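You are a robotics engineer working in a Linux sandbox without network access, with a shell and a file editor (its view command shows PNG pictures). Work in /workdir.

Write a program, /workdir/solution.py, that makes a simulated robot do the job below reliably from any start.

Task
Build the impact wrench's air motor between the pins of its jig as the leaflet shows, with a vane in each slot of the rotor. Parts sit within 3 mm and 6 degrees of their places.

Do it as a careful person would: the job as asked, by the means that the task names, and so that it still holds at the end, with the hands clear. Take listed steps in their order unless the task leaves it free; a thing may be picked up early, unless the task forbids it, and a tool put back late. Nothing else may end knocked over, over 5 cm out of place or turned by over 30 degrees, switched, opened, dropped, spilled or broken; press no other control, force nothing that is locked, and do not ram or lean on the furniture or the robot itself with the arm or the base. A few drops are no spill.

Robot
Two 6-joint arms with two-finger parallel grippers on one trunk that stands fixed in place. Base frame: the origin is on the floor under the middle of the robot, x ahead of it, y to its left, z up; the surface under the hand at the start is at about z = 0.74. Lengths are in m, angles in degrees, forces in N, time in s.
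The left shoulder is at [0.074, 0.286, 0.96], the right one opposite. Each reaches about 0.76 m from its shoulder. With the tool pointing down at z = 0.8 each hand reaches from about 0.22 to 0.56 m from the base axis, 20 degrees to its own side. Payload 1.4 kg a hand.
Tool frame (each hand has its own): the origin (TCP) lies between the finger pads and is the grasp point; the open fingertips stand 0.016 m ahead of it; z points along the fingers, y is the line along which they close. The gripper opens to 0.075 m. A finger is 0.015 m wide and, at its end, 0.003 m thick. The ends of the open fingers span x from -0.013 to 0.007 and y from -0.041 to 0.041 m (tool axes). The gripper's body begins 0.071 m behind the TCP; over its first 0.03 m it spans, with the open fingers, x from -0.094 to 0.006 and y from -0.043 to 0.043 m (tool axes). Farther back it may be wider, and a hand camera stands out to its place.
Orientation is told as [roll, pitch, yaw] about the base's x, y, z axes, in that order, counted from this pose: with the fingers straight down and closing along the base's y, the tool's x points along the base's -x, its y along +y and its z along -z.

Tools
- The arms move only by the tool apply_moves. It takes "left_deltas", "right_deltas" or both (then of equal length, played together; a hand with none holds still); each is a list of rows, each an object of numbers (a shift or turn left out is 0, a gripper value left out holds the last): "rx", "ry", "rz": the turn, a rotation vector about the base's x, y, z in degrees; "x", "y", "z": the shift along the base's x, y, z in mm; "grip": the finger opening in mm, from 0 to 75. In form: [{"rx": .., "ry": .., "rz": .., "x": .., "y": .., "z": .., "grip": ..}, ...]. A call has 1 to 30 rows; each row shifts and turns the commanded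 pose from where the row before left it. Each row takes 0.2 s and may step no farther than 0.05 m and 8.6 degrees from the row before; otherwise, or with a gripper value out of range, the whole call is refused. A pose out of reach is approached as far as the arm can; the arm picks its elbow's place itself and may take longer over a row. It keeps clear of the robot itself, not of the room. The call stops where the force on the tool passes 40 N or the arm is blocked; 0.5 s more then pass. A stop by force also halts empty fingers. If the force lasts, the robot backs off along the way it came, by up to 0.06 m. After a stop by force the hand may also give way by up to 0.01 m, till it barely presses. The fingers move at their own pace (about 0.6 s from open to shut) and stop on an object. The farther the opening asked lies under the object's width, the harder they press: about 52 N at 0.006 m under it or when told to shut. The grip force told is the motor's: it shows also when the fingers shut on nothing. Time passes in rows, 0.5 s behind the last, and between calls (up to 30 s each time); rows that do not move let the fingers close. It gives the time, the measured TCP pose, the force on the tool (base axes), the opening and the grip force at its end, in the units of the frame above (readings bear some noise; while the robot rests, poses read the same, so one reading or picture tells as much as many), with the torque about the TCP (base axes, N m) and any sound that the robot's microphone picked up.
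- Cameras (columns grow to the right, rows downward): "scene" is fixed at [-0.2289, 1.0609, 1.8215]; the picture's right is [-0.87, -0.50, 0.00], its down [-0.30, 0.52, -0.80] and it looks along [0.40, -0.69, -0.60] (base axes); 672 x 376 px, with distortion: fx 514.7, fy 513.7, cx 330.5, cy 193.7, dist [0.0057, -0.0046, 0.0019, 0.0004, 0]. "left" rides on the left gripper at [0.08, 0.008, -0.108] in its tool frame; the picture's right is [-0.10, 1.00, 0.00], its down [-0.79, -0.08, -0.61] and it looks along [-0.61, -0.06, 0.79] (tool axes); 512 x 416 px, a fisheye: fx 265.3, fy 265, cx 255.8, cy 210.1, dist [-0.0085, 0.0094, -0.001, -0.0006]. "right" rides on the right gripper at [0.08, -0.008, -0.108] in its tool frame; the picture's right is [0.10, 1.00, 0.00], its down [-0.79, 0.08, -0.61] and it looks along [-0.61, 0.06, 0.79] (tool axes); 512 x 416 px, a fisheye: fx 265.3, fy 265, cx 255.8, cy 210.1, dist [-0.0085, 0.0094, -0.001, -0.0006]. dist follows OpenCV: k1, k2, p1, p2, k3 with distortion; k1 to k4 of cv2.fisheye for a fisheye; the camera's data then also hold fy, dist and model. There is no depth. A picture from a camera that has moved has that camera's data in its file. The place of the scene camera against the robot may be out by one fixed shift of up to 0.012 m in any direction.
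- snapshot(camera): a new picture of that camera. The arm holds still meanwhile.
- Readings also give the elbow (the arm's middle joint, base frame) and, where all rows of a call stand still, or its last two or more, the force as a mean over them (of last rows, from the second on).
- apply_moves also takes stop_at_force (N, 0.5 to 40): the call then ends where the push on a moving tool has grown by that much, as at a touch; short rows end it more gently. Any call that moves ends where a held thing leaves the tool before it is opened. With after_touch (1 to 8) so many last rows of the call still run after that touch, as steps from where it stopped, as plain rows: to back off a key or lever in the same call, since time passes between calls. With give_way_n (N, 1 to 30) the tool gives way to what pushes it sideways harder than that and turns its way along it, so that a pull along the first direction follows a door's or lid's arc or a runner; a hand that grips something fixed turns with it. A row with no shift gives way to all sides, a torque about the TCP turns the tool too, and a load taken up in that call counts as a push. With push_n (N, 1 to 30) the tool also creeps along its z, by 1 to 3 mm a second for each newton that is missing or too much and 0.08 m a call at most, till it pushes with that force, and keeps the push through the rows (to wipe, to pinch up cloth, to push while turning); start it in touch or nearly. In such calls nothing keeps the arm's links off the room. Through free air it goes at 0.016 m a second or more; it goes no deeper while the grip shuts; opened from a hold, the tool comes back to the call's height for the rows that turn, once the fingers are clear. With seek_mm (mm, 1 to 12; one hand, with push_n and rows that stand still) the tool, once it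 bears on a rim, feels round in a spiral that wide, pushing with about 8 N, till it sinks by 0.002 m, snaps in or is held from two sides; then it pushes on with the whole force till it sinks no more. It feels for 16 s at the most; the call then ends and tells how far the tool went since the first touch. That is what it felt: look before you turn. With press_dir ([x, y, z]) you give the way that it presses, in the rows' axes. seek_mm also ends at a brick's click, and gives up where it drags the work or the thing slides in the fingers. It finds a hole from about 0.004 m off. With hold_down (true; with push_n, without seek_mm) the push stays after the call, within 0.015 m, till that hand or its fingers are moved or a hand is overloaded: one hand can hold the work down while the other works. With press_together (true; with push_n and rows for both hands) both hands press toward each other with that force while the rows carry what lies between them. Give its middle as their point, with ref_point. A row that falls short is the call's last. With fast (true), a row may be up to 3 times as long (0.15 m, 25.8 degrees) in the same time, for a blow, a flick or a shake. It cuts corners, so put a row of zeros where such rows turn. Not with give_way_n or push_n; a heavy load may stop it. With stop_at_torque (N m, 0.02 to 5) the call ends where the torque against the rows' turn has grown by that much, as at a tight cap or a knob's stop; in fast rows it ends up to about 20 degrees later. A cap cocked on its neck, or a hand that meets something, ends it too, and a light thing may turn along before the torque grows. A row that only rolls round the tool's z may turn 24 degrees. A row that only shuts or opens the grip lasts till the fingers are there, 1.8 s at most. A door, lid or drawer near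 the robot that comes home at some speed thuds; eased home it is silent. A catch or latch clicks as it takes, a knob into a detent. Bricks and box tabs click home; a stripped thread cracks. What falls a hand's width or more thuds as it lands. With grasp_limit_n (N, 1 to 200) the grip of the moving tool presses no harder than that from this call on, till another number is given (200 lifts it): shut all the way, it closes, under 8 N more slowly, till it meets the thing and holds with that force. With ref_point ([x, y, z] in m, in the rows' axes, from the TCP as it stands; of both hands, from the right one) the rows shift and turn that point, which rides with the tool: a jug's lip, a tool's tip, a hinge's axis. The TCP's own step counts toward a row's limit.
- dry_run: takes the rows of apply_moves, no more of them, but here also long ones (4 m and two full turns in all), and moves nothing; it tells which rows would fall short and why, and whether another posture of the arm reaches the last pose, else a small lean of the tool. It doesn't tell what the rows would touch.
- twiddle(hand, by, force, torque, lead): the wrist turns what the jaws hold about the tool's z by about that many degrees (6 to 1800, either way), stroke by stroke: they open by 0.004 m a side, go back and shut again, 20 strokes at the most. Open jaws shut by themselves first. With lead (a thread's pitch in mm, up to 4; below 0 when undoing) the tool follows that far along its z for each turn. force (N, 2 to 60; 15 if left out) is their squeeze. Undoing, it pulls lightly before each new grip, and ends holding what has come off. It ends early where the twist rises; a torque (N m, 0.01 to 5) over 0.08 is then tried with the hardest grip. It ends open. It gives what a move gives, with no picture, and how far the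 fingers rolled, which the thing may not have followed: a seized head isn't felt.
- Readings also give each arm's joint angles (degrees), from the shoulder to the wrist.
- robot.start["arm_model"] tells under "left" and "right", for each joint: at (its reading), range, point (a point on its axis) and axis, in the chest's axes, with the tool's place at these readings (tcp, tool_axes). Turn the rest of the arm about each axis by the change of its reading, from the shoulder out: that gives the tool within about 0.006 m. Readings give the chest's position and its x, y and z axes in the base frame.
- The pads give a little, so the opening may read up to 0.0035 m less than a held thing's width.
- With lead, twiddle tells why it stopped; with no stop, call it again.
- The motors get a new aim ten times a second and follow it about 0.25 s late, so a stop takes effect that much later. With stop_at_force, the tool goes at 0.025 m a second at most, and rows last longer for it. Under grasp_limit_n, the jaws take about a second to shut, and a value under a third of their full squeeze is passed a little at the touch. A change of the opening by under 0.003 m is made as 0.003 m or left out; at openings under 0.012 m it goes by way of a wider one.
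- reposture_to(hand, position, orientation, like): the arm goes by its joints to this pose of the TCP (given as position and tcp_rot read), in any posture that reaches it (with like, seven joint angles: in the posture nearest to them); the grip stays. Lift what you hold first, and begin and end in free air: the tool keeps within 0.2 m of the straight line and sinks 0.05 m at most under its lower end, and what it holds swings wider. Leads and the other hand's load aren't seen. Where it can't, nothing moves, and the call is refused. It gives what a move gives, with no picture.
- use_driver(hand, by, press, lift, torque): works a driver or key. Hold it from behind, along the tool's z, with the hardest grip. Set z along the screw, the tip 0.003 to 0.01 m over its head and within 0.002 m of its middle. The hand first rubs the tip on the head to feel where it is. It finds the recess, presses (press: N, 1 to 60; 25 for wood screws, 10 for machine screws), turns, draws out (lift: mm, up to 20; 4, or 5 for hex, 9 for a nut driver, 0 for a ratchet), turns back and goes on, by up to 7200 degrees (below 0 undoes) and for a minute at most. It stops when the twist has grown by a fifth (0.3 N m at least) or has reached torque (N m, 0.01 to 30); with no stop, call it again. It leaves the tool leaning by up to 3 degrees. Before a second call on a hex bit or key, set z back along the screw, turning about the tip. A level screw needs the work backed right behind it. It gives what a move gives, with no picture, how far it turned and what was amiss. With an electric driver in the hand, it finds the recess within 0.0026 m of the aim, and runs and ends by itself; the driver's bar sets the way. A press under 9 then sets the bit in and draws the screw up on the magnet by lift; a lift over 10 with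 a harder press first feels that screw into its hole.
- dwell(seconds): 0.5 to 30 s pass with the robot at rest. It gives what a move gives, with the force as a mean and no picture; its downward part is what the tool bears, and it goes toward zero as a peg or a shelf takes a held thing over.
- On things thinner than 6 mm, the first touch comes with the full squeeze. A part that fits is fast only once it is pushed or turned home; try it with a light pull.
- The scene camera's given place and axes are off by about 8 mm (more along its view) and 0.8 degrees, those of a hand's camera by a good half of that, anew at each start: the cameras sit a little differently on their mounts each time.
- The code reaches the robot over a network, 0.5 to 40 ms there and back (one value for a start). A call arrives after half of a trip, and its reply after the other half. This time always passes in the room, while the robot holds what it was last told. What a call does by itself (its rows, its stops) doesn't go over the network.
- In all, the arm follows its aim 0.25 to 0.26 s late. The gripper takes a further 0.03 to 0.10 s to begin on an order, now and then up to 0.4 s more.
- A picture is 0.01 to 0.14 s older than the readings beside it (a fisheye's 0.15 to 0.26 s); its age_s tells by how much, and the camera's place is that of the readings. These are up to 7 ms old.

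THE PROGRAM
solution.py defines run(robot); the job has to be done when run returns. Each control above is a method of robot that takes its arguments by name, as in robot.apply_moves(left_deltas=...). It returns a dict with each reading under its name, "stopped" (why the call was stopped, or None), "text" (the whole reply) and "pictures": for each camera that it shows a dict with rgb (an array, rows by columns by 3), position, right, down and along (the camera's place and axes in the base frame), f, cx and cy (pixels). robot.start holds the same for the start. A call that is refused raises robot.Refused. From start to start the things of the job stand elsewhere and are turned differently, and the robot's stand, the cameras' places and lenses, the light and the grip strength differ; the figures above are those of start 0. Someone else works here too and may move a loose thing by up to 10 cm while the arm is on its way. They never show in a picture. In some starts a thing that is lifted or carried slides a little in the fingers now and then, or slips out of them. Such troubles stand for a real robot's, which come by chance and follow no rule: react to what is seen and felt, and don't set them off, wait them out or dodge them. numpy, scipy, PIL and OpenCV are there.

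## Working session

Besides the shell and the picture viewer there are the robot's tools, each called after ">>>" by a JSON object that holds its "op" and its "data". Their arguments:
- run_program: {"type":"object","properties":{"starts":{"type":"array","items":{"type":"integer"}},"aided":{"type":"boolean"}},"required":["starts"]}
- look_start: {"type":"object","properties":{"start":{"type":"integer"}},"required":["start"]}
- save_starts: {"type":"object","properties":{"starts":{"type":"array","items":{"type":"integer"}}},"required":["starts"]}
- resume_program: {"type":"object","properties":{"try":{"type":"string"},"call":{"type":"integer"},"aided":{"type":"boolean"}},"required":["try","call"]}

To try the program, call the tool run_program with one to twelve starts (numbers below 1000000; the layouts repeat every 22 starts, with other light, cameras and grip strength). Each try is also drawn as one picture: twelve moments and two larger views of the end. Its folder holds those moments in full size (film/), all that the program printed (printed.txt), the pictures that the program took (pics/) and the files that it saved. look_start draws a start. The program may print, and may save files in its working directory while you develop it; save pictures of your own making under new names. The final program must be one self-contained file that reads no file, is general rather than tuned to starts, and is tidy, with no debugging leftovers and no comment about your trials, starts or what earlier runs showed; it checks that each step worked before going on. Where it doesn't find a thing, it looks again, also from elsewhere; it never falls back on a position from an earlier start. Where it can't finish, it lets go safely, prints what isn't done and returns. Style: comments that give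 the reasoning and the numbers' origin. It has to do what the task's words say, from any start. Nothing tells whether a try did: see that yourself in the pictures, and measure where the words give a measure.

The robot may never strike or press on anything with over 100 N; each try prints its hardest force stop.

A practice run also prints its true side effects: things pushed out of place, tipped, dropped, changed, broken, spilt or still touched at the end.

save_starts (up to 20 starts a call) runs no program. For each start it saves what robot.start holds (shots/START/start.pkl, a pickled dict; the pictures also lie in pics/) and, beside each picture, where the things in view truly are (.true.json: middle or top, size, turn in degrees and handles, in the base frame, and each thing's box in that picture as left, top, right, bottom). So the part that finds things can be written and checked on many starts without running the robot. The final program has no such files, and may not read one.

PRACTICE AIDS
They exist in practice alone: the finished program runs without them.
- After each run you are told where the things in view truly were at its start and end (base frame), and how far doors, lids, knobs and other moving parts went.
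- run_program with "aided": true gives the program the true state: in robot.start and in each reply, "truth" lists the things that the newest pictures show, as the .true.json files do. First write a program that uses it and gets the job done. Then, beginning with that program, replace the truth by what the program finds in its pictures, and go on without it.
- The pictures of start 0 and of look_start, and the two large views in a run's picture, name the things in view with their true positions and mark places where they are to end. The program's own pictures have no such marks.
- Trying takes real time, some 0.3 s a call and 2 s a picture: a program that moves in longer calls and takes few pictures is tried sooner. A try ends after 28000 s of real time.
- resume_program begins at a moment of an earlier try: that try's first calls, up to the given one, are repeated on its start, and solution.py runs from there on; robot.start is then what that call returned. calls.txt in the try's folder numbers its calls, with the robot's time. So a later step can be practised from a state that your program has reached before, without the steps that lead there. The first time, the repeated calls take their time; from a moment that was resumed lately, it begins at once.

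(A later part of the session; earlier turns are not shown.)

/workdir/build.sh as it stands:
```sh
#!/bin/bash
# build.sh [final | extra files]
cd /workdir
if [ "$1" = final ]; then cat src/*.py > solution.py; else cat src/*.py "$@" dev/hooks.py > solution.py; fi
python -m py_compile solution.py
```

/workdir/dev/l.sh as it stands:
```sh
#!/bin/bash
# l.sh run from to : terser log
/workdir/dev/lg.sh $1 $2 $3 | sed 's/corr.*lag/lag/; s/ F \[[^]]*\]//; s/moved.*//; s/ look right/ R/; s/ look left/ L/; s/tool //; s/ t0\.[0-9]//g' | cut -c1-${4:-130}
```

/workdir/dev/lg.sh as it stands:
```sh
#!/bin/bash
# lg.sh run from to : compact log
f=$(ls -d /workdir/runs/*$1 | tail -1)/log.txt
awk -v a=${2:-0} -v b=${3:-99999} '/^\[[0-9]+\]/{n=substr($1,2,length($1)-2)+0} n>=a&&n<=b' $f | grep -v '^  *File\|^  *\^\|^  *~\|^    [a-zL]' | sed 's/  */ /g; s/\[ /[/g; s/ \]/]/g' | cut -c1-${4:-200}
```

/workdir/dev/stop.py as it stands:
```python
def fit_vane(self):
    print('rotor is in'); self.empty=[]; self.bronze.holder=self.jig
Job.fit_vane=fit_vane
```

```bash
cd /workdir && dev/l.sh 030_start244 126 310 | grep -v -E " (L|R) [A-] \[" | head -90
```

```text
[126] STEP ['cylinder'] 9 doubt
[131] see_seated cylinder False 0.30/245 [1.8 0.5 28.] y-63.5 
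[134] see_seated cylinder False 0.22/116 [-3.5 -3. 27.7] y0.0 
[160] find rack True [-73.2 -164.7 -1.] y-90.6 t1.4 cpu 10
[160] find bronze end plate True [-140.4 -43.9 1.5] y-53.5 cpu 12
[170] fallen cylinder [164, 167, 170] spot [0. 0. 0.] 0.00 [-1.8 -12.7 -6.4] y-50.7 t18.3 head 85 34s
[180] fallen cylinder [173, 176, 180] spot [84. 4. 0.] 0.25 [102.6 -18.3 38.8] y-17.8 t87.9 head 91 17s
[191] fallen cylinder [184, 187, 191] spot [84. -56. 0.] 0.24 [90.3 -38.3 11.] y-64.2 t40.3 head -33 13s
[201] fallen cylinder [195, 198, 201] spot [-66. 90. 0.] 0.56 [-49.8 76.7 25.6] y-111.6 t89.4 head 145 17s
[201] find cylinder True [-49.8 76.7 25.6] y-111.6 t89.4 cpu 113
[201] find rotor True [-25.5 -164.7 16.8] y-30.7 t1.5 cpu 114
[201] STEP ['cylinder'] 9 
[201] plan cylinder none 0.1s
[201] plan cylinder left merit 97 pick yaw -35 lean 49 set yaw 55 lean -40 goal [-136. 100. 0.] y-21.6 0.3s
[201] >> close_on
[205] see cylinder True 0.57/149 [-50.1 75.6 26.6] y-118.2 t89.7 
[208] see cylinder True 0.64/78 [-49.5 76. 27.6] y-118.2 t89.7 
[211] see cylinder True 0.68/78 [-49.3 76.2 27.8] y-118.2 t89.7 
[213] >> set_down [-136. 100. 0.] y-21.6
[218] grip 0.56/239 [0.4 -0.2 -0.3 0.1 0.6 0.1]
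[219] >> let_go
[223] see cylinder True 0.54/254 [-137.5 100.8 0.5] y-32.1 
[223] plan cylinder left merit 60 pick yaw -8 lean 15 set yaw -66 lean 15 goal [0. 0. 28.] y-90.0 0.5s
[223] >> close_on
[228] see cylinder True 0.68/309 [-141.9 102.6 3.6] y-31.4 
[231] see cylinder True 0.64/303 [-142. 103.5 3.1] y-31.6 
[234] see cylinder True 0.65/290 [-140.9 103. 2.1] y-31.4 
[239] grip 0.67/264 [-0. 0. -1.3 -0.2 -0.6 0.3]
[239] >> enter [0. 0. 84.5] y-90.0
[239] >> align [0. 0. 87.5] y-90.0
[242] grip 0.67/265 [0.1 0.1 -0.1 -0.1 0. -0.]
[242] miss [0.9 -1.2 -1. -0.8 -0.2 -0.1]
[245] grip 0.66/262 [0.1 -0. -0.1 -0. 0.1 0.]
[245] miss [0.1 -0.8 0.9 0.6 -0.1 0.2]
[248] grip 0.66/264 [-0. 0. 0.1 -0. -0. -0.]
[248] miss [0.5 0.2 0.8 -0.4 -0.1 -0.]
[248] >> lower [0. 0. 77.5] y-90.0
[251] miss [-0.2 -0.2 -0.8 0.5 0.5 0.]
[251] << lower -0.8
[251] >> seat [0. 0. 28.] y-90.0
[251] >> lower [0. 0. 28.] y-90.0
[254] miss [-0.5 -0.1 1.5 1.3 0.2 0.1]
[254] << lower 1.5
[254] >> let_go
[258] see_seated cylinder True 0.79/212 [0.1 -0.3 28.] y-91.1 
[258] STEP ['rotor'] 8 
[258] plan rotor left merit 57 pick yaw -31 lean 35 set yaw 0 lean 35 goal [0. 0. 28.] y0.0 2.3s
[258] >> close_on
[262] see rotor True 0.75/271 [-24.3 -165.5 17.4] y-30.4 
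[265] see rotor True 0.77/275 [-22.5 -165.9 17.2] y-30.2 t1.5 
[268] see rotor True 0.76/270 [-24.6 -167.8 17.8] y-30.6 t1.4 
[271] see rotor True 0.78/278 [-25.2 -167.3 17.5] y-30.4 t1.2 
[276] grip 0.77/264 [0.5 -0.2 -1.6 0. 0.5 -0.3]
[276] >> enter [3. 0. 68.] y0.0
[276] >> align [3. 0. 71.] y0.0
[279] grip 0.78/261 [0.1 -0.1 -0.4 0.3 -0.1 0.2]
[279] miss [-1.3 -0.6 -0.3 -0.1 0.1 -0.1]
[282] grip 0.78/261 [-0. -0. 0.1 0. -0. -0.]
[282] miss [0.3 0.1 -0.1 -0.2 0.2 0.3]
[282] >> lower [3. 0. 61.] y0.0
[285] miss [0.8 0.5 -0.8 0.2 0.1 -0.2]
[285] << lower -0.8
[285] >> seat [3. 0. 48.] y0.0
[285] >> lower [3. 0. 48.] y0.0
[288] miss [-0.6 0.3 -0.3 0.2 -0.1 -0.3]
[288] << lower -0.3
[288] >> enter [0. 0. 39.] y0.0
[288] >> align [0. 0. 42.] y0.0
[291] grip 0.74/171 [-0.2 -0.1 0.1 0.3 -0.3 0.3]
[291] miss [-0.5 0.9 -1.7 0.1 -0.2 -0.5]
[294] grip 0.75/186 [-0.3 -0.1 0.4 -0.3 -0.1 -0.5]
[294] miss [1.1 -0.2 0.3 0. -0.3 0.3]
[297] grip 0.75/186 [-0.1 -0. 0.2 -0. -0.1 -0.2]
[297] miss [0.1 -0.5 1.1 -0.1 0. 0.]
[297] >> lower [0. 0. 32.] y0.0
[300] miss [0.7 0.1 0.4 0.1 -0.1 0.1]
[300] << lower 0.4
[300] >> seat [0. 0. 28.] y0.0
[300] >> lower [0. 0. 28.] y0.0
[303] miss [0.3 0.2 0.5 0.1 -0.1 0.]
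[303] << lower 0.5
[303] >> let_go
[307] see_seated rotor True 0.56/158 [0.1 0. 28.1] y-0.0 
[307] STEP ['vane'] 7 
[307] PRINT rotor is in
[310] PRINT the air motor is built
[310] cpu 126
```

```bash
cd /workdir && echo /workdir/runs/029_start247/ck220.pkl > tmp/resume.txt
```

```text
(no output)
```

>>> {"op": "resume_program", "data": {"try": "029_start247", "call": 220, "aided": true}}

```text
start 247: the program ran to its end; ended at 589 s after 112 calls; force stops 0; side effects: none; picture: runs/031_start247/film.png
truly, at the start (base frame, m): black end plate middle [0.393, 0.078, 0.746], turned 154.0 degrees; motor cylinder middle [0.301, 0.023, 0.76], turned 131.0 degrees; slotted rotor middle [0.44, -0.135, 0.783], turned -104.0 degrees; bronze end plate middle [0.366, 0.207, 0.746], turned 127.0 degrees; fibre vane middle [0.341, -0.073, 0.764], turned -104.0 degrees; fibre vane middle [0.385, -0.085, 0.764], turned -104.0 degrees; fibre vane middle [0.332, -0.107, 0.764], turned -104.0 degrees; fibre vane middle [0.376, -0.119, 0.764], turned -104.0 degrees; fibre vane middle [0.324, -0.141, 0.764], turned -104.0 degrees; fibre vane middle [0.367, -0.152, 0.764], turned -104.0 degrees; vane rack middle [0.393, -0.123, 0.749], turned -104.0 degrees; chisel grease pot middle [0.296, -0.337, 0.76], turned -90.0 degrees; spare motor brush middle [0.371, -0.377, 0.754], turned -90.0 degrees; red pot lid middle [0.298, -0.427, 0.745], turned 90.0 degrees; care kit tray middle [0.131, -0.432, 0.752], turned -90.0 degrees; spare motor brush middle [0.371, -0.437, 0.754], turned -90.0 degrees
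truly, at the end (base frame, m): black end plate middle [0.451, 0.006, 0.762], turned -90.0 degrees; motor cylinder middle [0.451, 0.005, 0.788], turned -90.0 degrees; slotted rotor middle [0.451, 0.006, 0.793], turned -121.0 degrees; bronze end plate middle [0.366, 0.207, 0.746], turned 127.0 degrees; fibre vane middle [0.341, -0.073, 0.764], turned -105.0 degrees; fibre vane middle [0.384, -0.085, 0.764], turned -105.0 degrees; fibre vane middle [0.332, -0.107, 0.764], turned -105.0 degrees; fibre vane middle [0.376, -0.118, 0.764], turned -105.0 degrees; fibre vane middle [0.323, -0.141, 0.764], turned -105.0 degrees; fibre vane middle [0.367, -0.152, 0.764], turned -105.0 degrees; chisel grease pot middle [0.296, -0.337, 0.76], turned -90.0 degrees; red pot lid middle [0.298, -0.427, 0.745], turned 90.0 degrees; small oil bottle middle [0.296, -0.507, 0.783], turned -90.0 degrees; spare motor brush middle [0.371, -0.377, 0.754], turned -90.0 degrees; spare motor brush middle [0.371, -0.437, 0.754], turned -90.0 degrees; care kit tray middle [0.131, -0.432, 0.752], turned -90.0 degrees
329 rotor is in
332 the air motor is built
```

```bash
cd /workdir && dev/l.sh 031_start247 220 999 | grep -v -E " (L|R) [A-] \[" | head -50; echo /workdir/runs/029_start245/ck164.pkl > tmp/resume.txt
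```

```text
[220] STEP ['rotor'] 8 doubt
[226] see_seated rotor False 0.28/185 [3.6 -3.8 28.6] y-10.1 
[229] see_seated rotor False 0.27/152 [-2.5 -1. 27.8] y8.4 
[255] find rack True [-59.2 -127.8 2.8] y-104.5 cpu 11
[255] find bronze end plate True [-85. 202.2 0.8] y-54.1 cpu 12
[266] fallen rotor [259, 262, 266] spot [0. 0. 0.] 0.63 [1.9 -0.7 37.9] y2.1 t4.7 head 156 36s
[266] find rotor True [1.9 -0.7 37.9] y2.1 t4.7 cpu 59
[266] STEP ['rotor'] 8 
[266] plan rotor left merit 60 pick yaw -98 lean 16 set yaw -100 lean 15 goal [0. 0. 28.] y0.0 12.4s
[266] >> close_on
[271] see rotor True 0.68/209 [2. -0.4 38.7] y1.5 t4.7 
[274] see rotor True 0.72/209 [1.8 -0.1 38.9] y1.7 t4.8 
[277] see rotor True 0.72/195 [1.9 -0.9 38.2] y1.8 t4.7 
[280] see rotor True 0.71/196 [1.7 -1.4 38.] y1.7 t4.9 
[283] see rotor True 0.73/207 [1.7 -0.5 38.6] y1.7 t4.6 
[289] grip 0.81/235 [-0.1 0.2 0.4 -0.2 0.3 -0.7]
[289] >> enter [3. 0. 68.] y0.0
[289] >> align [3. 0. 71.] y0.0
[292] grip 0.82/232 [0.1 0.1 -0.2 -0.1 -0.1 -0.1]
[292] miss [-0.2 4.1 0.8 -0.3 0.6 0.8]
[295] grip 0.82/232 [-0. 0. -0. -0.1 -0.1 0.1]
[295] miss [-0.2 -0.6 0.9 0. -0.4 0.1]
[295] >> lower [3. 0. 61.] y0.0
[298] miss [0.5 -1.7 2.5 -0. -0.1 -0.6]
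[298] << lower 2.5
[298] >> seat [3. 0. 48.] y0.0
[298] >> lower [3. 0. 48.] y0.0
[301] miss [0.3 -1.7 1.9 0. -0.4 -0.6]
[301] << lower 1.9
[301] >> enter [0. 0. 39.] y0.0
[301] >> align [0. 0. 42.] y0.0
[304] grip 0.78/173 [-0.5 0. 0.2 -0.1 -0.5 -0.4]
[304] miss [0.6 -0.2 2.2 -0.6 0. 0.2]
[307] grip 0.78/161 [-0.3 -0. 0.4 -0. -0.2 0.]
[307] miss [-0.4 -0.7 -1.6 -0.4 0.2 -0.1]
[310] grip 0.77/165 [-0. 0. -0.1 -0. -0. -0.2]
[310] miss [1.3 -0.8 1.2 0.1 -0.2 0.2]
[313] grip 0.78/163 [-0.2 -0. 0.1 0. -0.2 0.2]
[313] miss [-0.4 -1.2 -2.3 -0.4 0.3 -0.1]
[316] grip 0.77/163 [-0.4 -0. 0.3 -0.1 -0.3 -0.4]
[316] miss [-1.1 -0.2 -0.7 -0.2 0.4 0.5]
[319] grip 0.77/164 [-0. -0. 0.1 0.1 -0. 0.2]
[319] miss [0.6 -1.4 -0.8 -0.2 0.2 -0.4]
[319] >> lower [0. 0. 32.] y0.0
[322] miss [-0.7 -1.5 1.7 -0.1 -0.1 -0.4]
[322] << lower 1.7
[322] >> seat [0. 0. 28.] y0.0
[322] >> lower [0. 0. 28.] y0.0
[325] miss [-0.9 -1.4 1.1 -0.2 -0. -0.5]
[325] << lower 1.1
```

>>> {"op": "resume_program", "data": {"try": "029_start245", "call": 164, "aided": true}}

```text
start 245: the program ran to its end; ended at 567 s after 154 calls; force stops 0; side effects: none; picture: runs/032_start245/film.png
truly, at the start (base frame, m): black end plate middle [0.362, 0.206, 0.746], turned 124.0 degrees; motor cylinder middle [0.395, 0.04, 0.76], turned -20.0 degrees; slotted rotor middle [0.467, -0.163, 0.783], turned -101.0 degrees; bronze end plate middle [0.488, 0.123, 0.746], turned 51.0 degrees; fibre vane middle [0.364, -0.108, 0.764], turned -101.0 degrees; fibre vane middle [0.408, -0.116, 0.764], turned -101.0 degrees; fibre vane middle [0.358, -0.142, 0.764], turned -101.0 degrees; fibre vane middle [0.402, -0.151, 0.764], turned -101.0 degrees; fibre vane middle [0.351, -0.176, 0.764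], turned -101.0 degrees; fibre vane middle [0.395, -0.185, 0.764], turned -101.0 degrees; vane rack middle [0.42, -0.154, 0.749], turned -101.0 degrees; chisel grease pot middle [0.346, -0.337, 0.76], turned -90.0 degrees; spare motor brush middle [0.421, -0.377, 0.754], turned -90.0 degrees; care kit tray middle [0.181, -0.432, 0.752], turned -90.0 degrees; red pot lid middle [0.348, -0.427, 0.745], turned 90.0 degrees; steel planet gear middle [0.366, 0.354, 0.746], turned -90.0 degrees
truly, at the end (base frame, m): black end plate middle [0.501, 0.006, 0.762], turned 90.0 degrees; motor cylinder middle [0.501, 0.005, 0.788], turned -90.0 degrees; slotted rotor middle [0.501, 0.005, 0.793], turned -119.0 degrees; bronze end plate middle [0.488, 0.123, 0.746], turned 51.0 degrees; fibre vane middle [0.363, -0.108, 0.764], turned -101.0 degrees; fibre vane middle [0.408, -0.116, 0.764], turned -101.0 degrees; fibre vane middle [0.357, -0.142, 0.764], turned -101.0 degrees; fibre vane middle [0.401, -0.151, 0.764], turned -101.0 degrees; fibre vane middle [0.35, -0.176, 0.764], turned -101.0 degrees; fibre vane middle [0.394, -0.185, 0.764], turned -101.0 degrees; care kit tray middle [0.181, -0.432, 0.752], turned -90.0 degrees; chisel grease pot middle [0.346, -0.337, 0.76], turned -90.0 degrees; small oil bottle middle [0.346, -0.507, 0.783], turned -90.0 degrees; red pot lid middle [0.348, -0.427, 0.745], turned 90.0 degrees; steel planet gear middle [0.366, 0.406, 0.746], turned -90.0 degrees; steel planet gear middle [0.366, 0.354, 0.746], turned -90.0 degrees
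315 rotor is in
318 the air motor is built
```

```bash
cd /workdir && dev/l.sh 032_start245 164 999 | grep -v -E " (L|R) [A-] \[" | head -40
```

```text
[164] STEP ['cylinder'] 9 doubt
[169] see_seated cylinder False 0.28/115 [2.3 0.2 28.3] y-0.0 
[172] see_seated cylinder False 0.18/150 [-2.2 3.9 27.4] y0.0 
[198] find rack True [-81.5 -159.6 1.2] y-100.7 t1.2 cpu 12
[198] find bronze end plate True [-13. 120.2 2.7] y50.0 cpu 13
[208] fallen cylinder [202, 205, 208] spot [-138. 34. 0.] 0.57 [-131.3 51.5 24.2] y-33.4 t88.8 head -109 20s
[208] find cylinder True [-131.3 51.5 24.2] y-33.4 t88.8 cpu 44
[208] find rotor True [-35. -168.7 19.1] y18.6 t1.4 cpu 46
[208] STEP ['cylinder'] 9 
[208] plan cylinder none 0.1s
[208] plan cylinder right merit 91 pick yaw 71 lean 49 set yaw 161 lean -40 goal [-92. 82. 0.] y56.6 1.4s
[208] >> close_on
[213] see cylinder True 0.61/147 [-131. 52.2 26.2] y-33.5 t88.8 
[216] see cylinder True 0.63/78 [-131. 52.5 27.4] y-33.3 t88.8 
[219] see cylinder True 0.60/78 [-130.9 52.4 27.4] y-33.1 t88.9 
[222] see cylinder True 0.64/78 [-130.1 52.2 27.5] y-33.1 t88.9 
[224] >> set_down [-92. 82. 0.] y56.6
[229] grip 0.63/250 [1.7 -0. -1.4 9.6 -0.1 -11.9]
[230] >> let_go
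[234] see cylinder True 0.64/255 [-90.4 85.2 0.3] y58.1 
[234] plan cylinder left merit 59 pick yaw 70 lean 20 set yaw -78 lean 20 goal [0. 0. 28.] y-90.0 0.4s
[234] >> close_on
[241] see cylinder True 0.59/306 [-90.6 85.8 -0.9] y57.5 t1.0 
[244] see cylinder True 0.60/291 [-90.8 85.7 -0.3] y58.1 
[247] see cylinder True 0.62/289 [-90.8 85.7 -0.5] y58.0 
[250] see cylinder True 0.61/289 [-90.9 85.7 -0.1] y57.9 t1.0 
[255] grip 0.58/265 [-0.1 0.1 -0.8 -0.2 0.3 0.]
[255] >> enter [0. 0. 84.5] y-90.0
[255] >> align [0. 0. 87.5] y-90.0
[258] grip 0.59/264 [0.1 0.1 -0.1 -0.1 0.1 -0.1]
[258] miss [0.1 -0.8 -2.8 -0.6 -0. 0.]
[261] grip 0.62/265 [0.1 -0. -0. -0. 0. 0.1]
[261] miss [0.3 -0.4 0.1 0.6 -0.3 -0.1]
[261] >> lower [0. 0. 77.5] y-90.0
[264] miss [0.5 -0.4 2. 0.2 0.2 -0.1]
[264] << lower 2.0
[264] >> seat [0. 0. 28.] y-90.0
[264] >> lower [0. 0. 28.] y-90.0
[267] miss [0.1 0.2 2.9 -0.1 0.4 -0.1]
[267] << lower 2.9
```

```bash
cd /workdir && ./build.sh
```

```text
(no output)
```

>>> {"op": "run_program", "data": {"starts": [251,252,253,254,255,256,257,258]}}

```text
start 251: the program ran to its end; ended at 919 s after 643 calls; force stops 0; side effects: none; picture: runs/033_start251/film.png
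truly, at the start (base frame, m): black end plate middle [0.387, 0.239, 0.746], turned -80.0 degrees; motor cylinder middle [0.516, 0.159, 0.76], turned 85.0 degrees; slotted rotor middle [0.565, -0.124, 0.776], turned 24.0 degrees; bronze end plate middle [0.35, -0.019, 0.746], turned -115.0 degrees; fibre vane middle [0.363, -0.13, 0.764], turned -92.0 degrees; fibre vane middle [0.408, -0.131, 0.764], turned -92.0 degrees; fibre vane middle [0.362, -0.165, 0.764], turned -92.0 degrees; fibre vane middle [0.407, -0.166, 0.764], turned -92.0 degrees; fibre vane middle [0.361, -0.2, 0.764], turned -92.0 degrees; fibre vane middle [0.406, -0.201, 0.764], turned -92.0 degrees; vane rack middle [0.425, -0.167, 0.749], turned -92.0 degrees; chisel grease pot middle [0.346, -0.337, 0.76], turned -90.0 degrees; steel planet gear middle [0.366, 0.354, 0.746], turned -90.0 degrees; spare motor brush middle [0.421, -0.377, 0.754], turned -90.0 degrees; care kit tray middle [0.181, -0.432, 0.752], turned -90.0 degrees; red pot lid middle [0.348, -0.428, 0.745], turned 90.0 degrees
truly, at the end (base frame, m): black end plate middle [0.501, 0.005, 0.762], turned -91.0 degrees; motor cylinder middle [0.501, 0.005, 0.788], turned -90.0 degrees; slotted rotor middle [0.501, 0.005, 0.793], turned 90.0 degrees; bronze end plate middle [0.501, 0.005, 0.814], turned -91.0 degrees; care kit tray middle [0.181, -0.432, 0.752], turned -90.0 degrees; chisel grease pot middle [0.346, -0.337, 0.76], turned -90.0 degrees; small oil bottle middle [0.346, -0.507, 0.783], turned -90.0 degrees; red pot lid middle [0.348, -0.428, 0.745], turned 90.0 degrees; steel planet gear middle [0.366, 0.354, 0.746], turned -90.0 degrees; spare motor brush middle [0.421, -0.377, 0.754], turned -90.0 degrees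; spare motor brush middle [0.421, -0.437, 0.754], turned -90.0 degrees; black planet carrier middle [0.546, 0.412, 0.773], turned -90.0 degrees; output carrier middle [0.546, 0.488, 0.774], turned -90.0 degrees; shaft rack middle [0.546, 0.42, 0.753], turned -90.0 degrees; vane rack middle [0.425, -0.167, 0.749], turned -92.0 degrees
643 the air motor is built

start 252: the program ran to its end; ended at 759 s after 555 calls; force stops 0; side effects: none; picture: runs/033_start252/film.png
truly, at the start (base frame, m): black end plate middle [0.452, 0.106, 0.746], turned -25.0 degrees; motor cylinder middle [0.428, 0.211, 0.76], turned 117.0 degrees; slotted rotor middle [0.524, -0.21, 0.783], turned -100.0 degrees; bronze end plate middle [0.542, 0.159, 0.746], turned -121.0 degrees; fibre vane middle [0.42, -0.157, 0.764], turned -100.0 degrees; fibre vane middle [0.465, -0.164, 0.764], turned -100.0 degrees; fibre vane middle [0.414, -0.191, 0.764], turned -100.0 degrees; fibre vane middle [0.459, -0.199, 0.764], turned -100.0 degrees; fibre vane middle [0.409, -0.226, 0.764], turned -100.0 degrees; fibre vane middle [0.453, -0.233, 0.764], turned -100.0 degrees; chisel grease pot middle [0.346, -0.387, 0.76], turned -90.0 degrees; vane rack middle [0.477, -0.202, 0.749], turned -100.0 degrees; spare motor brush middle [0.421, -0.427, 0.754], turned -90.0 degrees; red pot lid middle [0.348, -0.478, 0.745], turned 90.0 degrees; care kit tray middle [0.181, -0.482, 0.752], turned -90.0 degrees; steel planet gear middle [0.366, 0.304, 0.746], turned -90.0 degrees
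truly, at the end (base frame, m): black end plate middle [0.501, -0.045, 0.762], turned -90.0 degrees; motor cylinder middle [0.501, -0.045, 0.788], turned -90.0 degrees; slotted rotor middle [0.501, -0.044, 0.793], turned 31.0 degrees; bronze end plate middle [0.501, -0.045, 0.814], turned -90.0 degrees; chisel grease pot middle [0.346, -0.387, 0.76], turned -90.0 degrees; care kit tray middle [0.181, -0.482, 0.752], turned -90.0 degrees; red pot lid middle [0.348, -0.478, 0.745], turned 90.0 degrees; small oil bottle middle [0.346, -0.557, 0.783], turned -90.0 degrees; spare motor brush middle [0.421, -0.427, 0.754], turned -90.0 degrees; spare motor brush middle [0.421, -0.487, 0.754], turned -90.0 degrees; output carrier middle [0.546, 0.438, 0.774], turned -90.0 degrees; black planet carrier middle [0.546, 0.362, 0.773], turned -90.0 degrees; shaft rack middle [0.546, 0.37, 0.753], turned -90.0 degrees; motor pinion middle [0.546, 0.298, 0.772], turned -90.0 degrees; vane rack middle [0.474, -0.201, 0.749], turned -100.0 degrees
555 the air motor is built

start 253: the program ran to its end; ended at 903 s after 614 calls; force stops 0; side effects: none; picture: runs/033_start253/film.png
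truly, at the start (base frame, m): black end plate middle [0.453, 0.152, 0.746], turned 142.0 degrees; motor cylinder middle [0.369, 0.046, 0.76], turned -17.0 degrees; slotted rotor middle [0.519, -0.123, 0.783], turned -90.0 degrees; bronze end plate middle [0.54, 0.167, 0.746], turned -84.0 degrees; fibre vane middle [0.408, -0.089, 0.764], turned -90.0 degrees; fibre vane middle [0.453, -0.088, 0.764], turned -90.0 degrees; fibre vane middle [0.408, -0.124, 0.764], turned -90.0 degrees; fibre vane middle [0.453, -0.123, 0.764], turned -90.0 degrees; fibre vane middle [0.408, -0.159, 0.764], turned -90.0 degrees; fibre vane middle [0.453, -0.158, 0.764], turned -90.0 degrees; small oil bottle middle [0.346, -0.507, 0.783], turned -90.0 degrees; care kit tray middle [0.181, -0.432, 0.752], turned -90.0 degrees; red pot lid middle [0.348, -0.427, 0.745], turned 90.0 degrees; chisel grease pot middle [0.346, -0.337, 0.76], turned -90.0 degrees; spare motor brush middle [0.421, -0.437, 0.754], turned -90.0 degrees; spare motor brush middle [0.421, -0.377, 0.754], turned -90.0 degrees
truly, at the end (base frame, m): black end plate middle [0.501, 0.005, 0.762], turned 90.0 degrees; motor cylinder middle [0.501, 0.005, 0.788], turned -90.0 degrees; slotted rotor middle [0.501, 0.005, 0.793], turned 30.0 degrees; bronze end plate middle [0.501, 0.005, 0.814], turned -91.0 degrees; care kit tray middle [0.181, -0.432, 0.752], turned -90.0 degrees; chisel grease pot middle [0.346, -0.337, 0.76], turned -90.0 degrees; small oil bottle middle [0.346, -0.507, 0.783], turned -90.0 degrees; red pot lid middle [0.348, -0.427, 0.745], turned 90.0 degrees; steel planet gear middle [0.366, 0.406, 0.746], turned -90.0 degrees; steel planet gear middle [0.366, 0.354, 0.746], turned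 -90.0 degrees; steel planet gear middle [0.366, 0.458, 0.746], turned -90.0 degrees; spare motor brush middle [0.421, -0.377, 0.754], turned -90.0 degrees; steel planet gear middle [0.366, 0.51, 0.746], turned -90.0 degrees; spare motor brush middle [0.421, -0.437, 0.754], turned -90.0 degrees; small ball bearing middle [0.421, 0.405, 0.744], turned -90.0 degrees; bronze planet gear middle [0.421, 0.453, 0.745], turned -90.0 degrees
59 the cylinder is not where it was; looking again
614 the air motor is built

start 254: the program ran to its end; ended at 784 s after 539 calls; force stops 0; side effects: none; picture: runs/033_start254/film.png
truly, at the start (base frame, m): black end plate middle [0.405, 0.151, 0.746], turned 41.0 degrees; motor cylinder middle [0.412, 0.292, 0.76], turned -39.0 degrees; slotted rotor middle [0.475, -0.12, 0.783], turned -95.0 degrees; bronze end plate middle [0.518, 0.222, 0.746], turned -81.0 degrees; fibre vane middle [0.368, -0.075, 0.764], turned -95.0 degrees; fibre vane middle [0.412, -0.079, 0.764], turned -95.0 degrees; fibre vane middle [0.364, -0.11, 0.764], turned -95.0 degrees; fibre vane middle [0.409, -0.114, 0.764], turned -95.0 degrees; fibre vane middle [0.361, -0.145, 0.764], turned -95.0 degrees; fibre vane middle [0.406, -0.149, 0.764], turned -95.0 degrees; vane rack middle [0.427, -0.116, 0.749], turned -95.0 degrees; chisel grease pot middle [0.346, -0.337, 0.76], turned -90.0 degrees; spare motor brush middle [0.421, -0.377, 0.754], turned -90.0 degrees; care kit tray middle [0.181, -0.432, 0.752], turned -90.0 degrees; red pot lid middle [0.348, -0.427, 0.745], turned 90.0 degrees; steel planet gear middle [0.366, 0.354, 0.746], turned -90.0 degrees
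truly, at the end (base frame, m): black end plate middle [0.501, 0.005, 0.762], turned 90.0 degrees; motor cylinder middle [0.501, 0.005, 0.788], turned -90.0 degrees; slotted rotor middle [0.501, 0.005, 0.793], turned 31.0 degrees; bronze end plate middle [0.501, 0.005, 0.814], turned -90.0 degrees; chisel grease pot middle [0.346, -0.337, 0.76], turned -90.0 degrees; care kit tray middle [0.181, -0.432, 0.752], turned -90.0 degrees; red pot lid middle [0.348, -0.427, 0.745], turned 90.0 degrees; small oil bottle middle [0.346, -0.507, 0.783], turned -90.0 degrees; steel planet gear middle [0.366, 0.354, 0.746], turned -90.0 degrees; spare motor brush middle [0.421, -0.377, 0.754], turned -90.0 degrees; spare motor brush middle [0.421, -0.437, 0.754], turned -90.0 degrees; black planet carrier middle [0.546, 0.412, 0.773], turned -90.0 degrees; motor pinion middle [0.546, 0.348, 0.772], turned -90.0 degrees; shaft rack middle [0.546, 0.42, 0.753], turned -90.0 degrees; vane rack middle [0.426, -0.116, 0.749], turned -95.0 degrees
539 the air motor is built

start 255: the program ran to its end; ended at 922 s after 421 calls; force stops 0; side effects: none; picture: runs/033_start255/film.png
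truly, at the start (base frame, m): black end plate middle [0.51, 0.163, 0.746], turned 101.0 degrees; motor cylinder middle [0.52, 0.072, 0.76], turned -102.0 degrees; slotted rotor middle [0.62, -0.204, 0.783], turned -83.0 degrees; bronze end plate middle [0.651, 0.165, 0.746], turned -69.0 degrees; fibre vane middle [0.506, -0.182, 0.764], turned -83.0 degrees; fibre vane middle [0.551, -0.176, 0.764], turned -83.0 degrees; fibre vane middle [0.51, -0.216, 0.764], turned -83.0 degrees; fibre vane middle [0.555, -0.211, 0.764], turned -83.0 degrees; fibre vane middle [0.514, -0.251, 0.764], turned -83.0 degrees; fibre vane middle [0.559, -0.246, 0.764], turned -83.0 degrees; steel planet gear middle [0.466, 0.408, 0.746], turned -90.0 degrees; steel planet gear middle [0.466, 0.46, 0.746], turned -90.0 degrees; steel planet gear middle [0.466, 0.356, 0.746], turned -90.0 degrees; chisel grease pot middle [0.446, -0.387, 0.76], turned -90.0 degrees; steel planet gear middle [0.466, 0.304, 0.746], turned -90.0 degrees; bronze planet gear middle [0.521, 0.403, 0.745], turned -90.0 degrees
truly, at the end (base frame, m): black end plate middle [0.562, 0.134, 0.746], turned 103.0 degrees; motor cylinder middle [0.52, 0.071, 0.76], turned -103.0 degrees; slotted rotor middle [0.62, -0.204, 0.783], turned -83.0 degrees; bronze end plate middle [0.651, 0.165, 0.746], turned -69.0 degrees; fibre vane middle [0.506, -0.182, 0.764], turned -83.0 degrees; fibre vane middle [0.551, -0.176, 0.764], turned -83.0 degrees; fibre vane middle [0.51, -0.216, 0.764], turned -83.0 degrees; fibre vane middle [0.555, -0.211, 0.764], turned -83.0 degrees; fibre vane middle [0.514, -0.251, 0.764], turned -83.0 degrees; fibre vane middle [0.559, -0.246, 0.764], turned -83.0 degrees; care kit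 tray middle [0.281, -0.482, 0.752], turned -90.0 degrees; chisel grease pot middle [0.446, -0.387, 0.76], turned -90.0 degrees; red pot lid middle [0.448, -0.478, 0.745], turned 90.0 degrees; steel planet gear middle [0.466, 0.408, 0.746], turned -90.0 degrees; steel planet gear middle [0.466, 0.356, 0.746], turned -90.0 degrees; steel planet gear middle [0.466, 0.46, 0.746], turned -90.0 degrees
88 the black end plate has gone down beside its place; looking again
135 the black end plate is not where it was; looking again
173 the black end plate is not where it was; looking again
211 the black end plate is not where it was; looking again
313 the rotor is not to be found; looking again
342 the black end plate is not where it was; looking again
380 the black end plate is not where it was; looking again
418 the black end plate is not where it was; looking again
421 not done: black end plate, cylinder, rotor, vane, vane, vane, vane, vane, vane, bronze end plate

start 256: the program ran to its end; ended at 918 s after 616 calls; force stops 0; side effects: none; picture: runs/033_start256/film.png
truly, at the start (base frame, m): black end plate middle [0.432, 0.063, 0.746], turned -136.0 degrees; motor cylinder middle [0.44, 0.189, 0.76], turned 153.0 degrees; slotted rotor middle [0.622, -0.148, 0.758], turned 87.0 degrees; bronze end plate middle [0.595, 0.113, 0.746], turned -62.0 degrees; fibre vane middle [0.418, -0.088, 0.764], turned -92.0 degrees; fibre vane middle [0.463, -0.09, 0.764], turned -92.0 degrees; fibre vane middle [0.417, -0.123, 0.764], turned -92.0 degrees; fibre vane middle [0.462, -0.125, 0.764], turned -92.0 degrees; fibre vane middle [0.415, -0.158, 0.764], turned -92.0 degrees; fibre vane middle [0.46, -0.16, 0.764], turned -92.0 degrees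; steel planet gear middle [0.416, 0.406, 0.746], turned -90.0 degrees; steel planet gear middle [0.416, 0.458, 0.746], turned -90.0 degrees; steel planet gear middle [0.416, 0.354, 0.746], turned -90.0 degrees; steel planet gear middle [0.416, 0.51, 0.746], turned -90.0 degrees; bronze planet gear middle [0.471, 0.453, 0.745], turned -90.0 degrees; small ball bearing middle [0.471, 0.405, 0.744], turned -90.0 degrees
truly, at the end (base frame, m): black end plate middle [0.551, 0.005, 0.762], turned -91.0 degrees; motor cylinder middle [0.551, 0.005, 0.788], turned -91.0 degrees; slotted rotor middle [0.551, 0.005, 0.793], turned -149.0 degrees; bronze end plate middle [0.551, 0.005, 0.814], turned -90.0 degrees; care kit tray middle [0.231, -0.432, 0.752], turned -90.0 degrees; chisel grease pot middle [0.396, -0.337, 0.76], turned -90.0 degrees; small oil bottle middle [0.396, -0.507, 0.783], turned -90.0 degrees; red pot lid middle [0.398, -0.428, 0.745], turned 90.0 degrees; spare motor brush middle [0.471, -0.377, 0.754], turned -90.0 degrees; spare motor brush middle [0.471, -0.437, 0.754], turned -90.0 degrees; knurled nut middle [0.526, 0.5, 0.749], turned 90.0 degrees; black planet carrier middle [0.596, 0.412, 0.773], turned -90.0 degrees; output carrier middle [0.596, 0.488, 0.774], turned -90.0 degrees; shaft rack middle [0.596, 0.42, 0.753], turned -90.0 degrees; vane rack middle [0.481, -0.125, 0.749], turned -92.0 degrees; gearbox housing middle [0.436, 0.73, 0.778], turned -90.0 degrees
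616 the air motor is built

start 257: the program ran to its end; ended at 711 s after 501 calls; force stops 0; side effects: none; picture: runs/033_start257/film.png
truly, at the start (base frame, m): black end plate middle [0.414, 0.136, 0.746], turned -109.0 degrees; motor cylinder middle [0.537, 0.15, 0.76], turned 120.0 degrees; slotted rotor middle [0.508, -0.125, 0.783], turned -79.0 degrees; bronze end plate middle [0.401, 0.016, 0.746], turned 14.0 degrees; fibre vane middle [0.392, -0.112, 0.764], turned -79.0 degrees; fibre vane middle [0.436, -0.103, 0.764], turned -79.0 degrees; fibre vane middle [0.399, -0.146, 0.764], turned -79.0 degrees; fibre vane middle [0.443, -0.138, 0.764], turned -79.0 degrees; fibre vane middle [0.406, -0.181, 0.764], turned -79.0 degrees; fibre vane middle [0.45, -0.172, 0.764], turned -79.0 degrees; steel planet gear middle [0.366, 0.406, 0.746], turned -90.0 degrees; steel planet gear middle [0.366, 0.458, 0.746], turned -90.0 degrees; chisel grease pot middle [0.346, -0.337, 0.76], turned -90.0 degrees; steel planet gear middle [0.366, 0.354, 0.746], turned -90.0 degrees; steel planet gear middle [0.366, 0.51, 0.746], turned -90.0 degrees; vane rack middle [0.461, -0.134, 0.749], turned -79.0 degrees
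truly, at the end (base frame, m): black end plate middle [0.501, 0.005, 0.762], turned -90.0 degrees; motor cylinder middle [0.501, 0.005, 0.788], turned -90.0 degrees; slotted rotor middle [0.501, 0.005, 0.793], turned -151.0 degrees; bronze end plate middle [0.501, 0.005, 0.814], turned -90.0 degrees; chisel grease pot middle [0.346, -0.337, 0.76], turned -90.0 degrees; care kit tray middle [0.181, -0.432, 0.752], turned -90.0 degrees; small oil bottle middle [0.346, -0.507, 0.783], turned -90.0 degrees; red pot lid middle [0.348, -0.428, 0.745], turned 90.0 degrees; steel planet gear middle [0.366, 0.406, 0.746], turned -90.0 degrees; steel planet gear middle [0.366, 0.354, 0.746], turned -90.0 degrees; spare motor brush middle [0.421, -0.377, 0.754], turned -90.0 degrees; spare motor brush middle [0.421, -0.437, 0.754], turned -90.0 degrees; small ball bearing middle [0.421, 0.405, 0.744], turned -90.0 degrees; bronze planet gear middle [0.421, 0.453, 0.745], turned -90.0 degrees; knurled nut middle [0.476, 0.44, 0.749], turned 90.0 degrees; knurled nut middle [0.476, 0.5, 0.749], turned 90.0 degrees
501 the air motor is built

start 258: the program ran to its end; ended at 1241 s after 826 calls; force stops 0; side effects: none; picture: runs/033_start258/film.png
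truly, at the start (base frame, m): black end plate middle [0.372, 0.136, 0.746], turned 120.0 degrees; motor cylinder middle [0.47, 0.339, 0.76], turned 137.0 degrees; slotted rotor middle [0.46, -0.115, 0.783], turned -95.0 degrees; bronze end plate middle [0.47, 0.222, 0.746], turned -31.0 degrees; fibre vane middle [0.353, -0.071, 0.764], turned -95.0 degrees; fibre vane middle [0.397, -0.075, 0.764], turned -95.0 degrees; fibre vane middle [0.35, -0.106, 0.764], turned -95.0 degrees; fibre vane middle [0.395, -0.11, 0.764], turned -95.0 degrees; fibre vane middle [0.347, -0.141, 0.764], turned -95.0 degrees; fibre vane middle [0.392, -0.145, 0.764], turned -95.0 degrees; chisel grease pot middle [0.346, -0.287, 0.76], turned -90.0 degrees; vane rack middle [0.413, -0.111, 0.749], turned -95.0 degrees; spare motor brush middle [0.421, -0.327, 0.754], turned -90.0 degrees; care kit tray middle [0.181, -0.382, 0.752], turned -90.0 degrees; red pot lid middle [0.348, -0.378, 0.745], turned 90.0 degrees; spare motor brush middle [0.421, -0.387, 0.754], turned -90.0 degrees
truly, at the end (base frame, m): black end plate middle [0.501, 0.055, 0.762], turned 90.0 degrees; motor cylinder middle [0.501, 0.055, 0.788], turned -90.0 degrees; slotted rotor middle [0.501, 0.055, 0.793], turned 150.0 degrees; bronze end plate middle [0.501, 0.055, 0.814], turned -90.0 degrees; small oil bottle middle [0.346, -0.457, 0.783], turned -90.0 degrees; red pot lid middle [0.348, -0.378, 0.745], turned 90.0 degrees; care kit tray middle [0.181, -0.382, 0.752], turned -90.0 degrees; steel planet gear middle [0.366, 0.404, 0.746], turned -90.0 degrees; chisel grease pot middle [0.346, -0.287, 0.76], turned -90.0 degrees; steel planet gear middle [0.366, 0.456, 0.746], turned -90.0 degrees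; spare motor brush middle [0.421, -0.387, 0.754], turned -90.0 degrees; spare motor brush middle [0.421, -0.327, 0.754], turned -90.0 degrees; small ball bearing middle [0.421, 0.455, 0.744], turned -90.0 degrees; bronze planet gear middle [0.421, 0.503, 0.745], turned -90.0 degrees; knurled nut middle [0.476, 0.49, 0.749], turned 90.0 degrees; knurled nut middle [0.476, 0.55, 0.749], turned 90.0 degrees
31 the black end plate is not where it was; looking again
218 the hand doesn't bring the rotor to its place; looking again
274 the rack is not to be found; looking again
315 the rotor is not where it was; looking again
826 the air motor is built
```

```bash
cd /workdir && dev/l.sh 033_start255 26 175 150 | head -130
```

```text
[26] find leaflet True [88.1 -0. 0.] y0.2 cpu 8
[26] find rack True [-29.8 -163.9 0.4] y-83.3 t1.0 cpu 11
[26] find bronze end plate True [47.6 212.8 2.5] y-68.4 t1.2 cpu 14
[26] find black end plate True [-92. 207.9 -1.9] y-79.3 cpu 15
[26] find cylinder True [-82.1 118.8 -0.4] y-101.6 cpu 18
[26] find rotor True [18.6 -159.7 19.1] y-23.4 t1.5 cpu 20
[26] STEP ['black end plate'] 10 
[26] plan black end plate left merit 33 pick yaw -19 lean 50 set yaw -30 lean 50 goal [0. 0. 16.] y-90.0 0.4s
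[26] >> close_on
[31] L A [-96.7 209.4 52.8] lag [-0.1 0.2 0.5] open 74.9 
[31] see black end plate True 0.78/184 [-89.7 207.4 2.8] y-81.6 
[34] L - [-95.2 209.6 28.9] lag [0.5 -0.1 -0.2] open 74.9 
[34] see black end plate True 0.79/134 [-87.7 209.1 2.5] y-88.5 
[37] L - [-96. 212.1 20.9] lag [-0.4 -1. 0.9] open 74.9 
[37] see black end plate True 0.64/134 [-88.1 206.9 2.5] y-80.1 
[40] L - [-96.1 209.8 19.8] lag [-0.4 -0.8 0.9] open 74.9 
[40] see black end plate True 0.63/136 [-87.3 206.2 1.9] y-82.8 t1.0 
[46] grip 0.74/125 [-0.2 0.1 -1.3 0.3 -0.5 -0.1]
[46] L A [-11.6 3.8 107.4] lag [-0.1 0.2 -2.2] open 53.4 held [-3.5 -0.3 90.8] y-90.1
[46] >> enter [0. 0. 84.5] y-90.0
[46] >> align [0. 0. 87.5] y-90.0
[49] grip 0.69/125 [0.2 -0. -0.4 0.2 -0. 0.1]
[49] L A [-7.2 4.2 107.6] lag [-0.1 -0.4 0.6] open 53.4 held [0.2 0.4 90.9] y-90.3
[49] miss [-0.4 0.2 3.4 -0.3 -0.4 -0.3]
[52] grip 0.71/125 [0.1 -0. -0.3 0.3 -0. 0.2]
[52] L A [-7.4 3.5 104.4] lag [0.2 -0.4 1.] open 53.4 held [-0. -0.1 87.8] y-90.0
[52] miss [0.1 -0. 0.3 0.3 -0.3 0.]
[52] >> lower [0. 0. 77.5] y-90.0
[55] L A [-3.1 0.5 101.8] lag [4.2 -3. 7.8] open 53.4 held [4.5 -3.2 85.4] y-90.0 t1.6
[55] miss [3.2 4.5 7.9 1.3 -0.9 0.]
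[55] << TROUBLE lower the black end plate has gone down beside its place
[55] << TROUBLE enter the black end plate has gone down beside its place
[58] grip 0.72/125 [-0.3 0. 0.4 0.3 -0. 0.3]
[58] L A [-8.2 3.1 111.8] lag [-0.1 -0.7 -0.5] open 53.4 held [-0.6 -0.6 95.1] y-90.5
[58] >> enter [0. 0. 84.5] y-90.0
[58] >> align [0. 0. 87.5] y-90.0
[61] grip 0.70/125 [0.1 0. -0.2 0.3 -0. 0.2]
[61] L A [-7.2 4.6 104.7] lag [0.3 0. -0.4] open 53.4 held [0.3 1.1 88.1] y-90.1
[61] miss [-1.1 0.3 0.6 0.2 -0.1 -0.1]
[64] grip 0.70/125 [-0. -0. 0. 0.2 0. 0.2]
[64] L A [-6.9 2.6 104.] lag [0.7 -0.6 -0.2] open 53.4 held [0.5 -0.9 87.4] y-90.3
[64] miss [0.9 0.5 -0.1 -0. 0. -0.3]
[67] grip 0.70/125 [0.1 -0. -0.1 0.1 0. 0.1]
[67] L A [-8.7 3.3 102.9] lag [-0.5 -0.2 -1.1] open 53.4 held [-1.4 -0. 86.3] y-90.1
[67] miss [0. -1.4 -1.2 -0. 0. -0.1]
[70] grip 0.69/125 [-0.1 -0. 0.1 0.2 -0. 0.2]
[70] L A [-6.7 2.9 106.2] lag [0.6 -1.1 1.2] open 53.4 held [0.8 -0.6 89.5] y-90.3
[70] miss [0.6 0.8 2. -0.1 -0.2 -0.3]
[70] >> lower [0. 0. 77.5] y-90.0
[73] L A [-2.2 -0.3 101.7] lag [5.5 -4.1 8.] open 53.4 held [5.8 -4. 85.4] y-90.0 t2.2
[73] miss [4. 5.8 7.9 1.9 -1. 0.]
[73] << TROUBLE lower the black end plate has gone down beside its place
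[73] << TROUBLE enter the black end plate has gone down beside its place
[76] grip 0.71/125 [-0.1 -0. 0.1 -0. -0. 0.]
[76] L A [-8.2 3.2 112.1] lag [0.1 -0.2 -0.7] open 53.4 held [-0.6 -0.2 95.4] y-90.1
[76] >> enter [0. 0. 84.5] y-90.0
[76] >> align [0. 0. 87.5] y-90.0
[79] grip 0.70/125 [0. 0. -0. 0.2 0. 0.1]
[79] L A [-6.8 2.6 105.8] lag [0.6 -1.2 0.8] open 53.4 held [0.7 -0.9 89.2] y-90.0
[79] miss [0.9 0.7 1.7 -0.2 -0.3 -0.]
[82] grip 0.70/125 [0.2 0. -0.2 0.3 0. 0.2]
[82] L A [-8.5 4.5 103.7] lag [-0.5 -0.4 0.2] open 53.4 held [-1.1 1.2 87.] y-90.2
[82] miss [-1.2 -1.1 -0.5 -0.2 -0.1 -0.2]
[85] grip 0.70/125 [-0. 0. -0. 0.2 -0. 0.2]
[85] L A [-7.9 3.8 103.5] lag [0.1 -0.3 -0.4] open 53.4 held [-0.4 0.7 86.8] y-90.2
[85] miss [-0.7 -0.4 -0.7 0.1 0.2 -0.2]
[85] >> lower [0. 0. 77.5] y-90.0
[88] L A [-2.7 -0.2 101.9] lag [4.3 -3. 6.7] open 53.4 held [5.2 -3.7 85.5] y-90.3 t1.9
[88] miss [3.7 5.2 8. 1.7 -0.9 -0.3]
[88] << TROUBLE lower the black end plate has gone down beside its place
[88] << TROUBLE enter the black end plate has gone down beside its place
[88] PRINT the black end plate has gone down beside its place; looking again
[88] STEP ['black end plate'] 10 doubt
[90] >> set_down [-40. 182. 0.5] y-82.8 t1.0
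[93] grip 0.82/125 [-0.2 -0.1 0.3 -0.5 0. -0.4]
[93] L - [-48.1 182.2 30.7] lag [-0.6 -1.9 -1.6] open 53.4 held [-40.3 180. 13.9] y-82.0 t1.2
[94] >> let_go
[101] R A [-0.1 -4. 117.7] lag [0.1 -1. 1.7] open 74.9 
[101] see_seated black end plate False 0.13/129 [-4.8 3.3 15.3] y-82.8 
[105] L A [0.7 2.3 118.9] lag [0.3 1.6 -0.3] open 63.4 
[105] see_seated black end plate False 0.20/129 [-1.4 4.6 15.1] y-82.8 
[131] find rack True [-31.9 -165.5 3.8] y-83.5 cpu 32
[131] find bronze end plate True [47.6 212.6 1.4] y-68.1 t1.4 cpu 33
[131] find black end plate True [-36.8 179.3 -4.1] y-76.0 cpu 35
[131] find cylinder True [-82.3 117.3 -0.2] y-102.7 cpu 36
[131] find rotor True [16. -160.1 20.1] y-23.3 cpu 37
[131] STEP ['black end plate'] 10 
[131] plan black end plate right merit 39 pick yaw 44 lean 49 set yaw 30 lean 50 goal [0. 0. 16.] y-90.0 0.1s
[131] >> close_on
[135] R - [-42.4 173.1 50.8] lag [0.3 -0.4 2.5] open 74.9 
[135] see black end plate False 0.00/0 [-36.8 179.3 -4.1] y-76.0 
[135] << TROUBLE close_on the black end plate is not where it was
[135] PRINT the black end plate is not where it was; looking again
[135] STEP ['black end plate'] 10 doubt
[140] R A [-0.1 1.8 118.7] lag [0.1 2.2 1.] open 74.9 
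[140] see_seated black end plate False 0.11/125 [-5.6 3.6 15.2] y-76.0 
[144] L A [1.2 1. 116.1] lag [0.9 0.5 -2.5] open 74.9 
[144] see_seated black end plate False 0.15/129 [-1.2 4.5 15.1] y-76.0 
[169] find rack True [-30.5 -164.5 1.4] y-83.3 cpu 46
[169] find bronze end plate True [46.8 213. 2.4] y-68.9 t1.2 cpu 48
[169] find black end plate True [-39.7 181.2 -1.6] y-75.8 cpu 50
[169] find cylinder True [-81.8 116.4 -1.3] y-102.7 t1.1 cpu 52
[169] find rotor True [16.8 -159.4 19.6] y-23.8 t1.0 cpu 54
[169] STEP ['black end plate'] 10 
[169] plan black end plate right merit 32 pick yaw 56 lean 50 set yaw 42 lean 50 goal [0. 0. 16.] y-90.0 0.2s
[169] >> close_on
[173] R - [-44. 175.7 50.5] lag [0.4 1.5 -0.2] open 74.9 
[173] see black end plate False 0.00/0 [-39.7 181.2 -1.6] y-75.8 
[173] << TROUBLE close_on the black end plate is not where it was
[173] PRINT the black end plate is not where it was; looking again
[173] STEP ['black end plate'] 10 doubt
```

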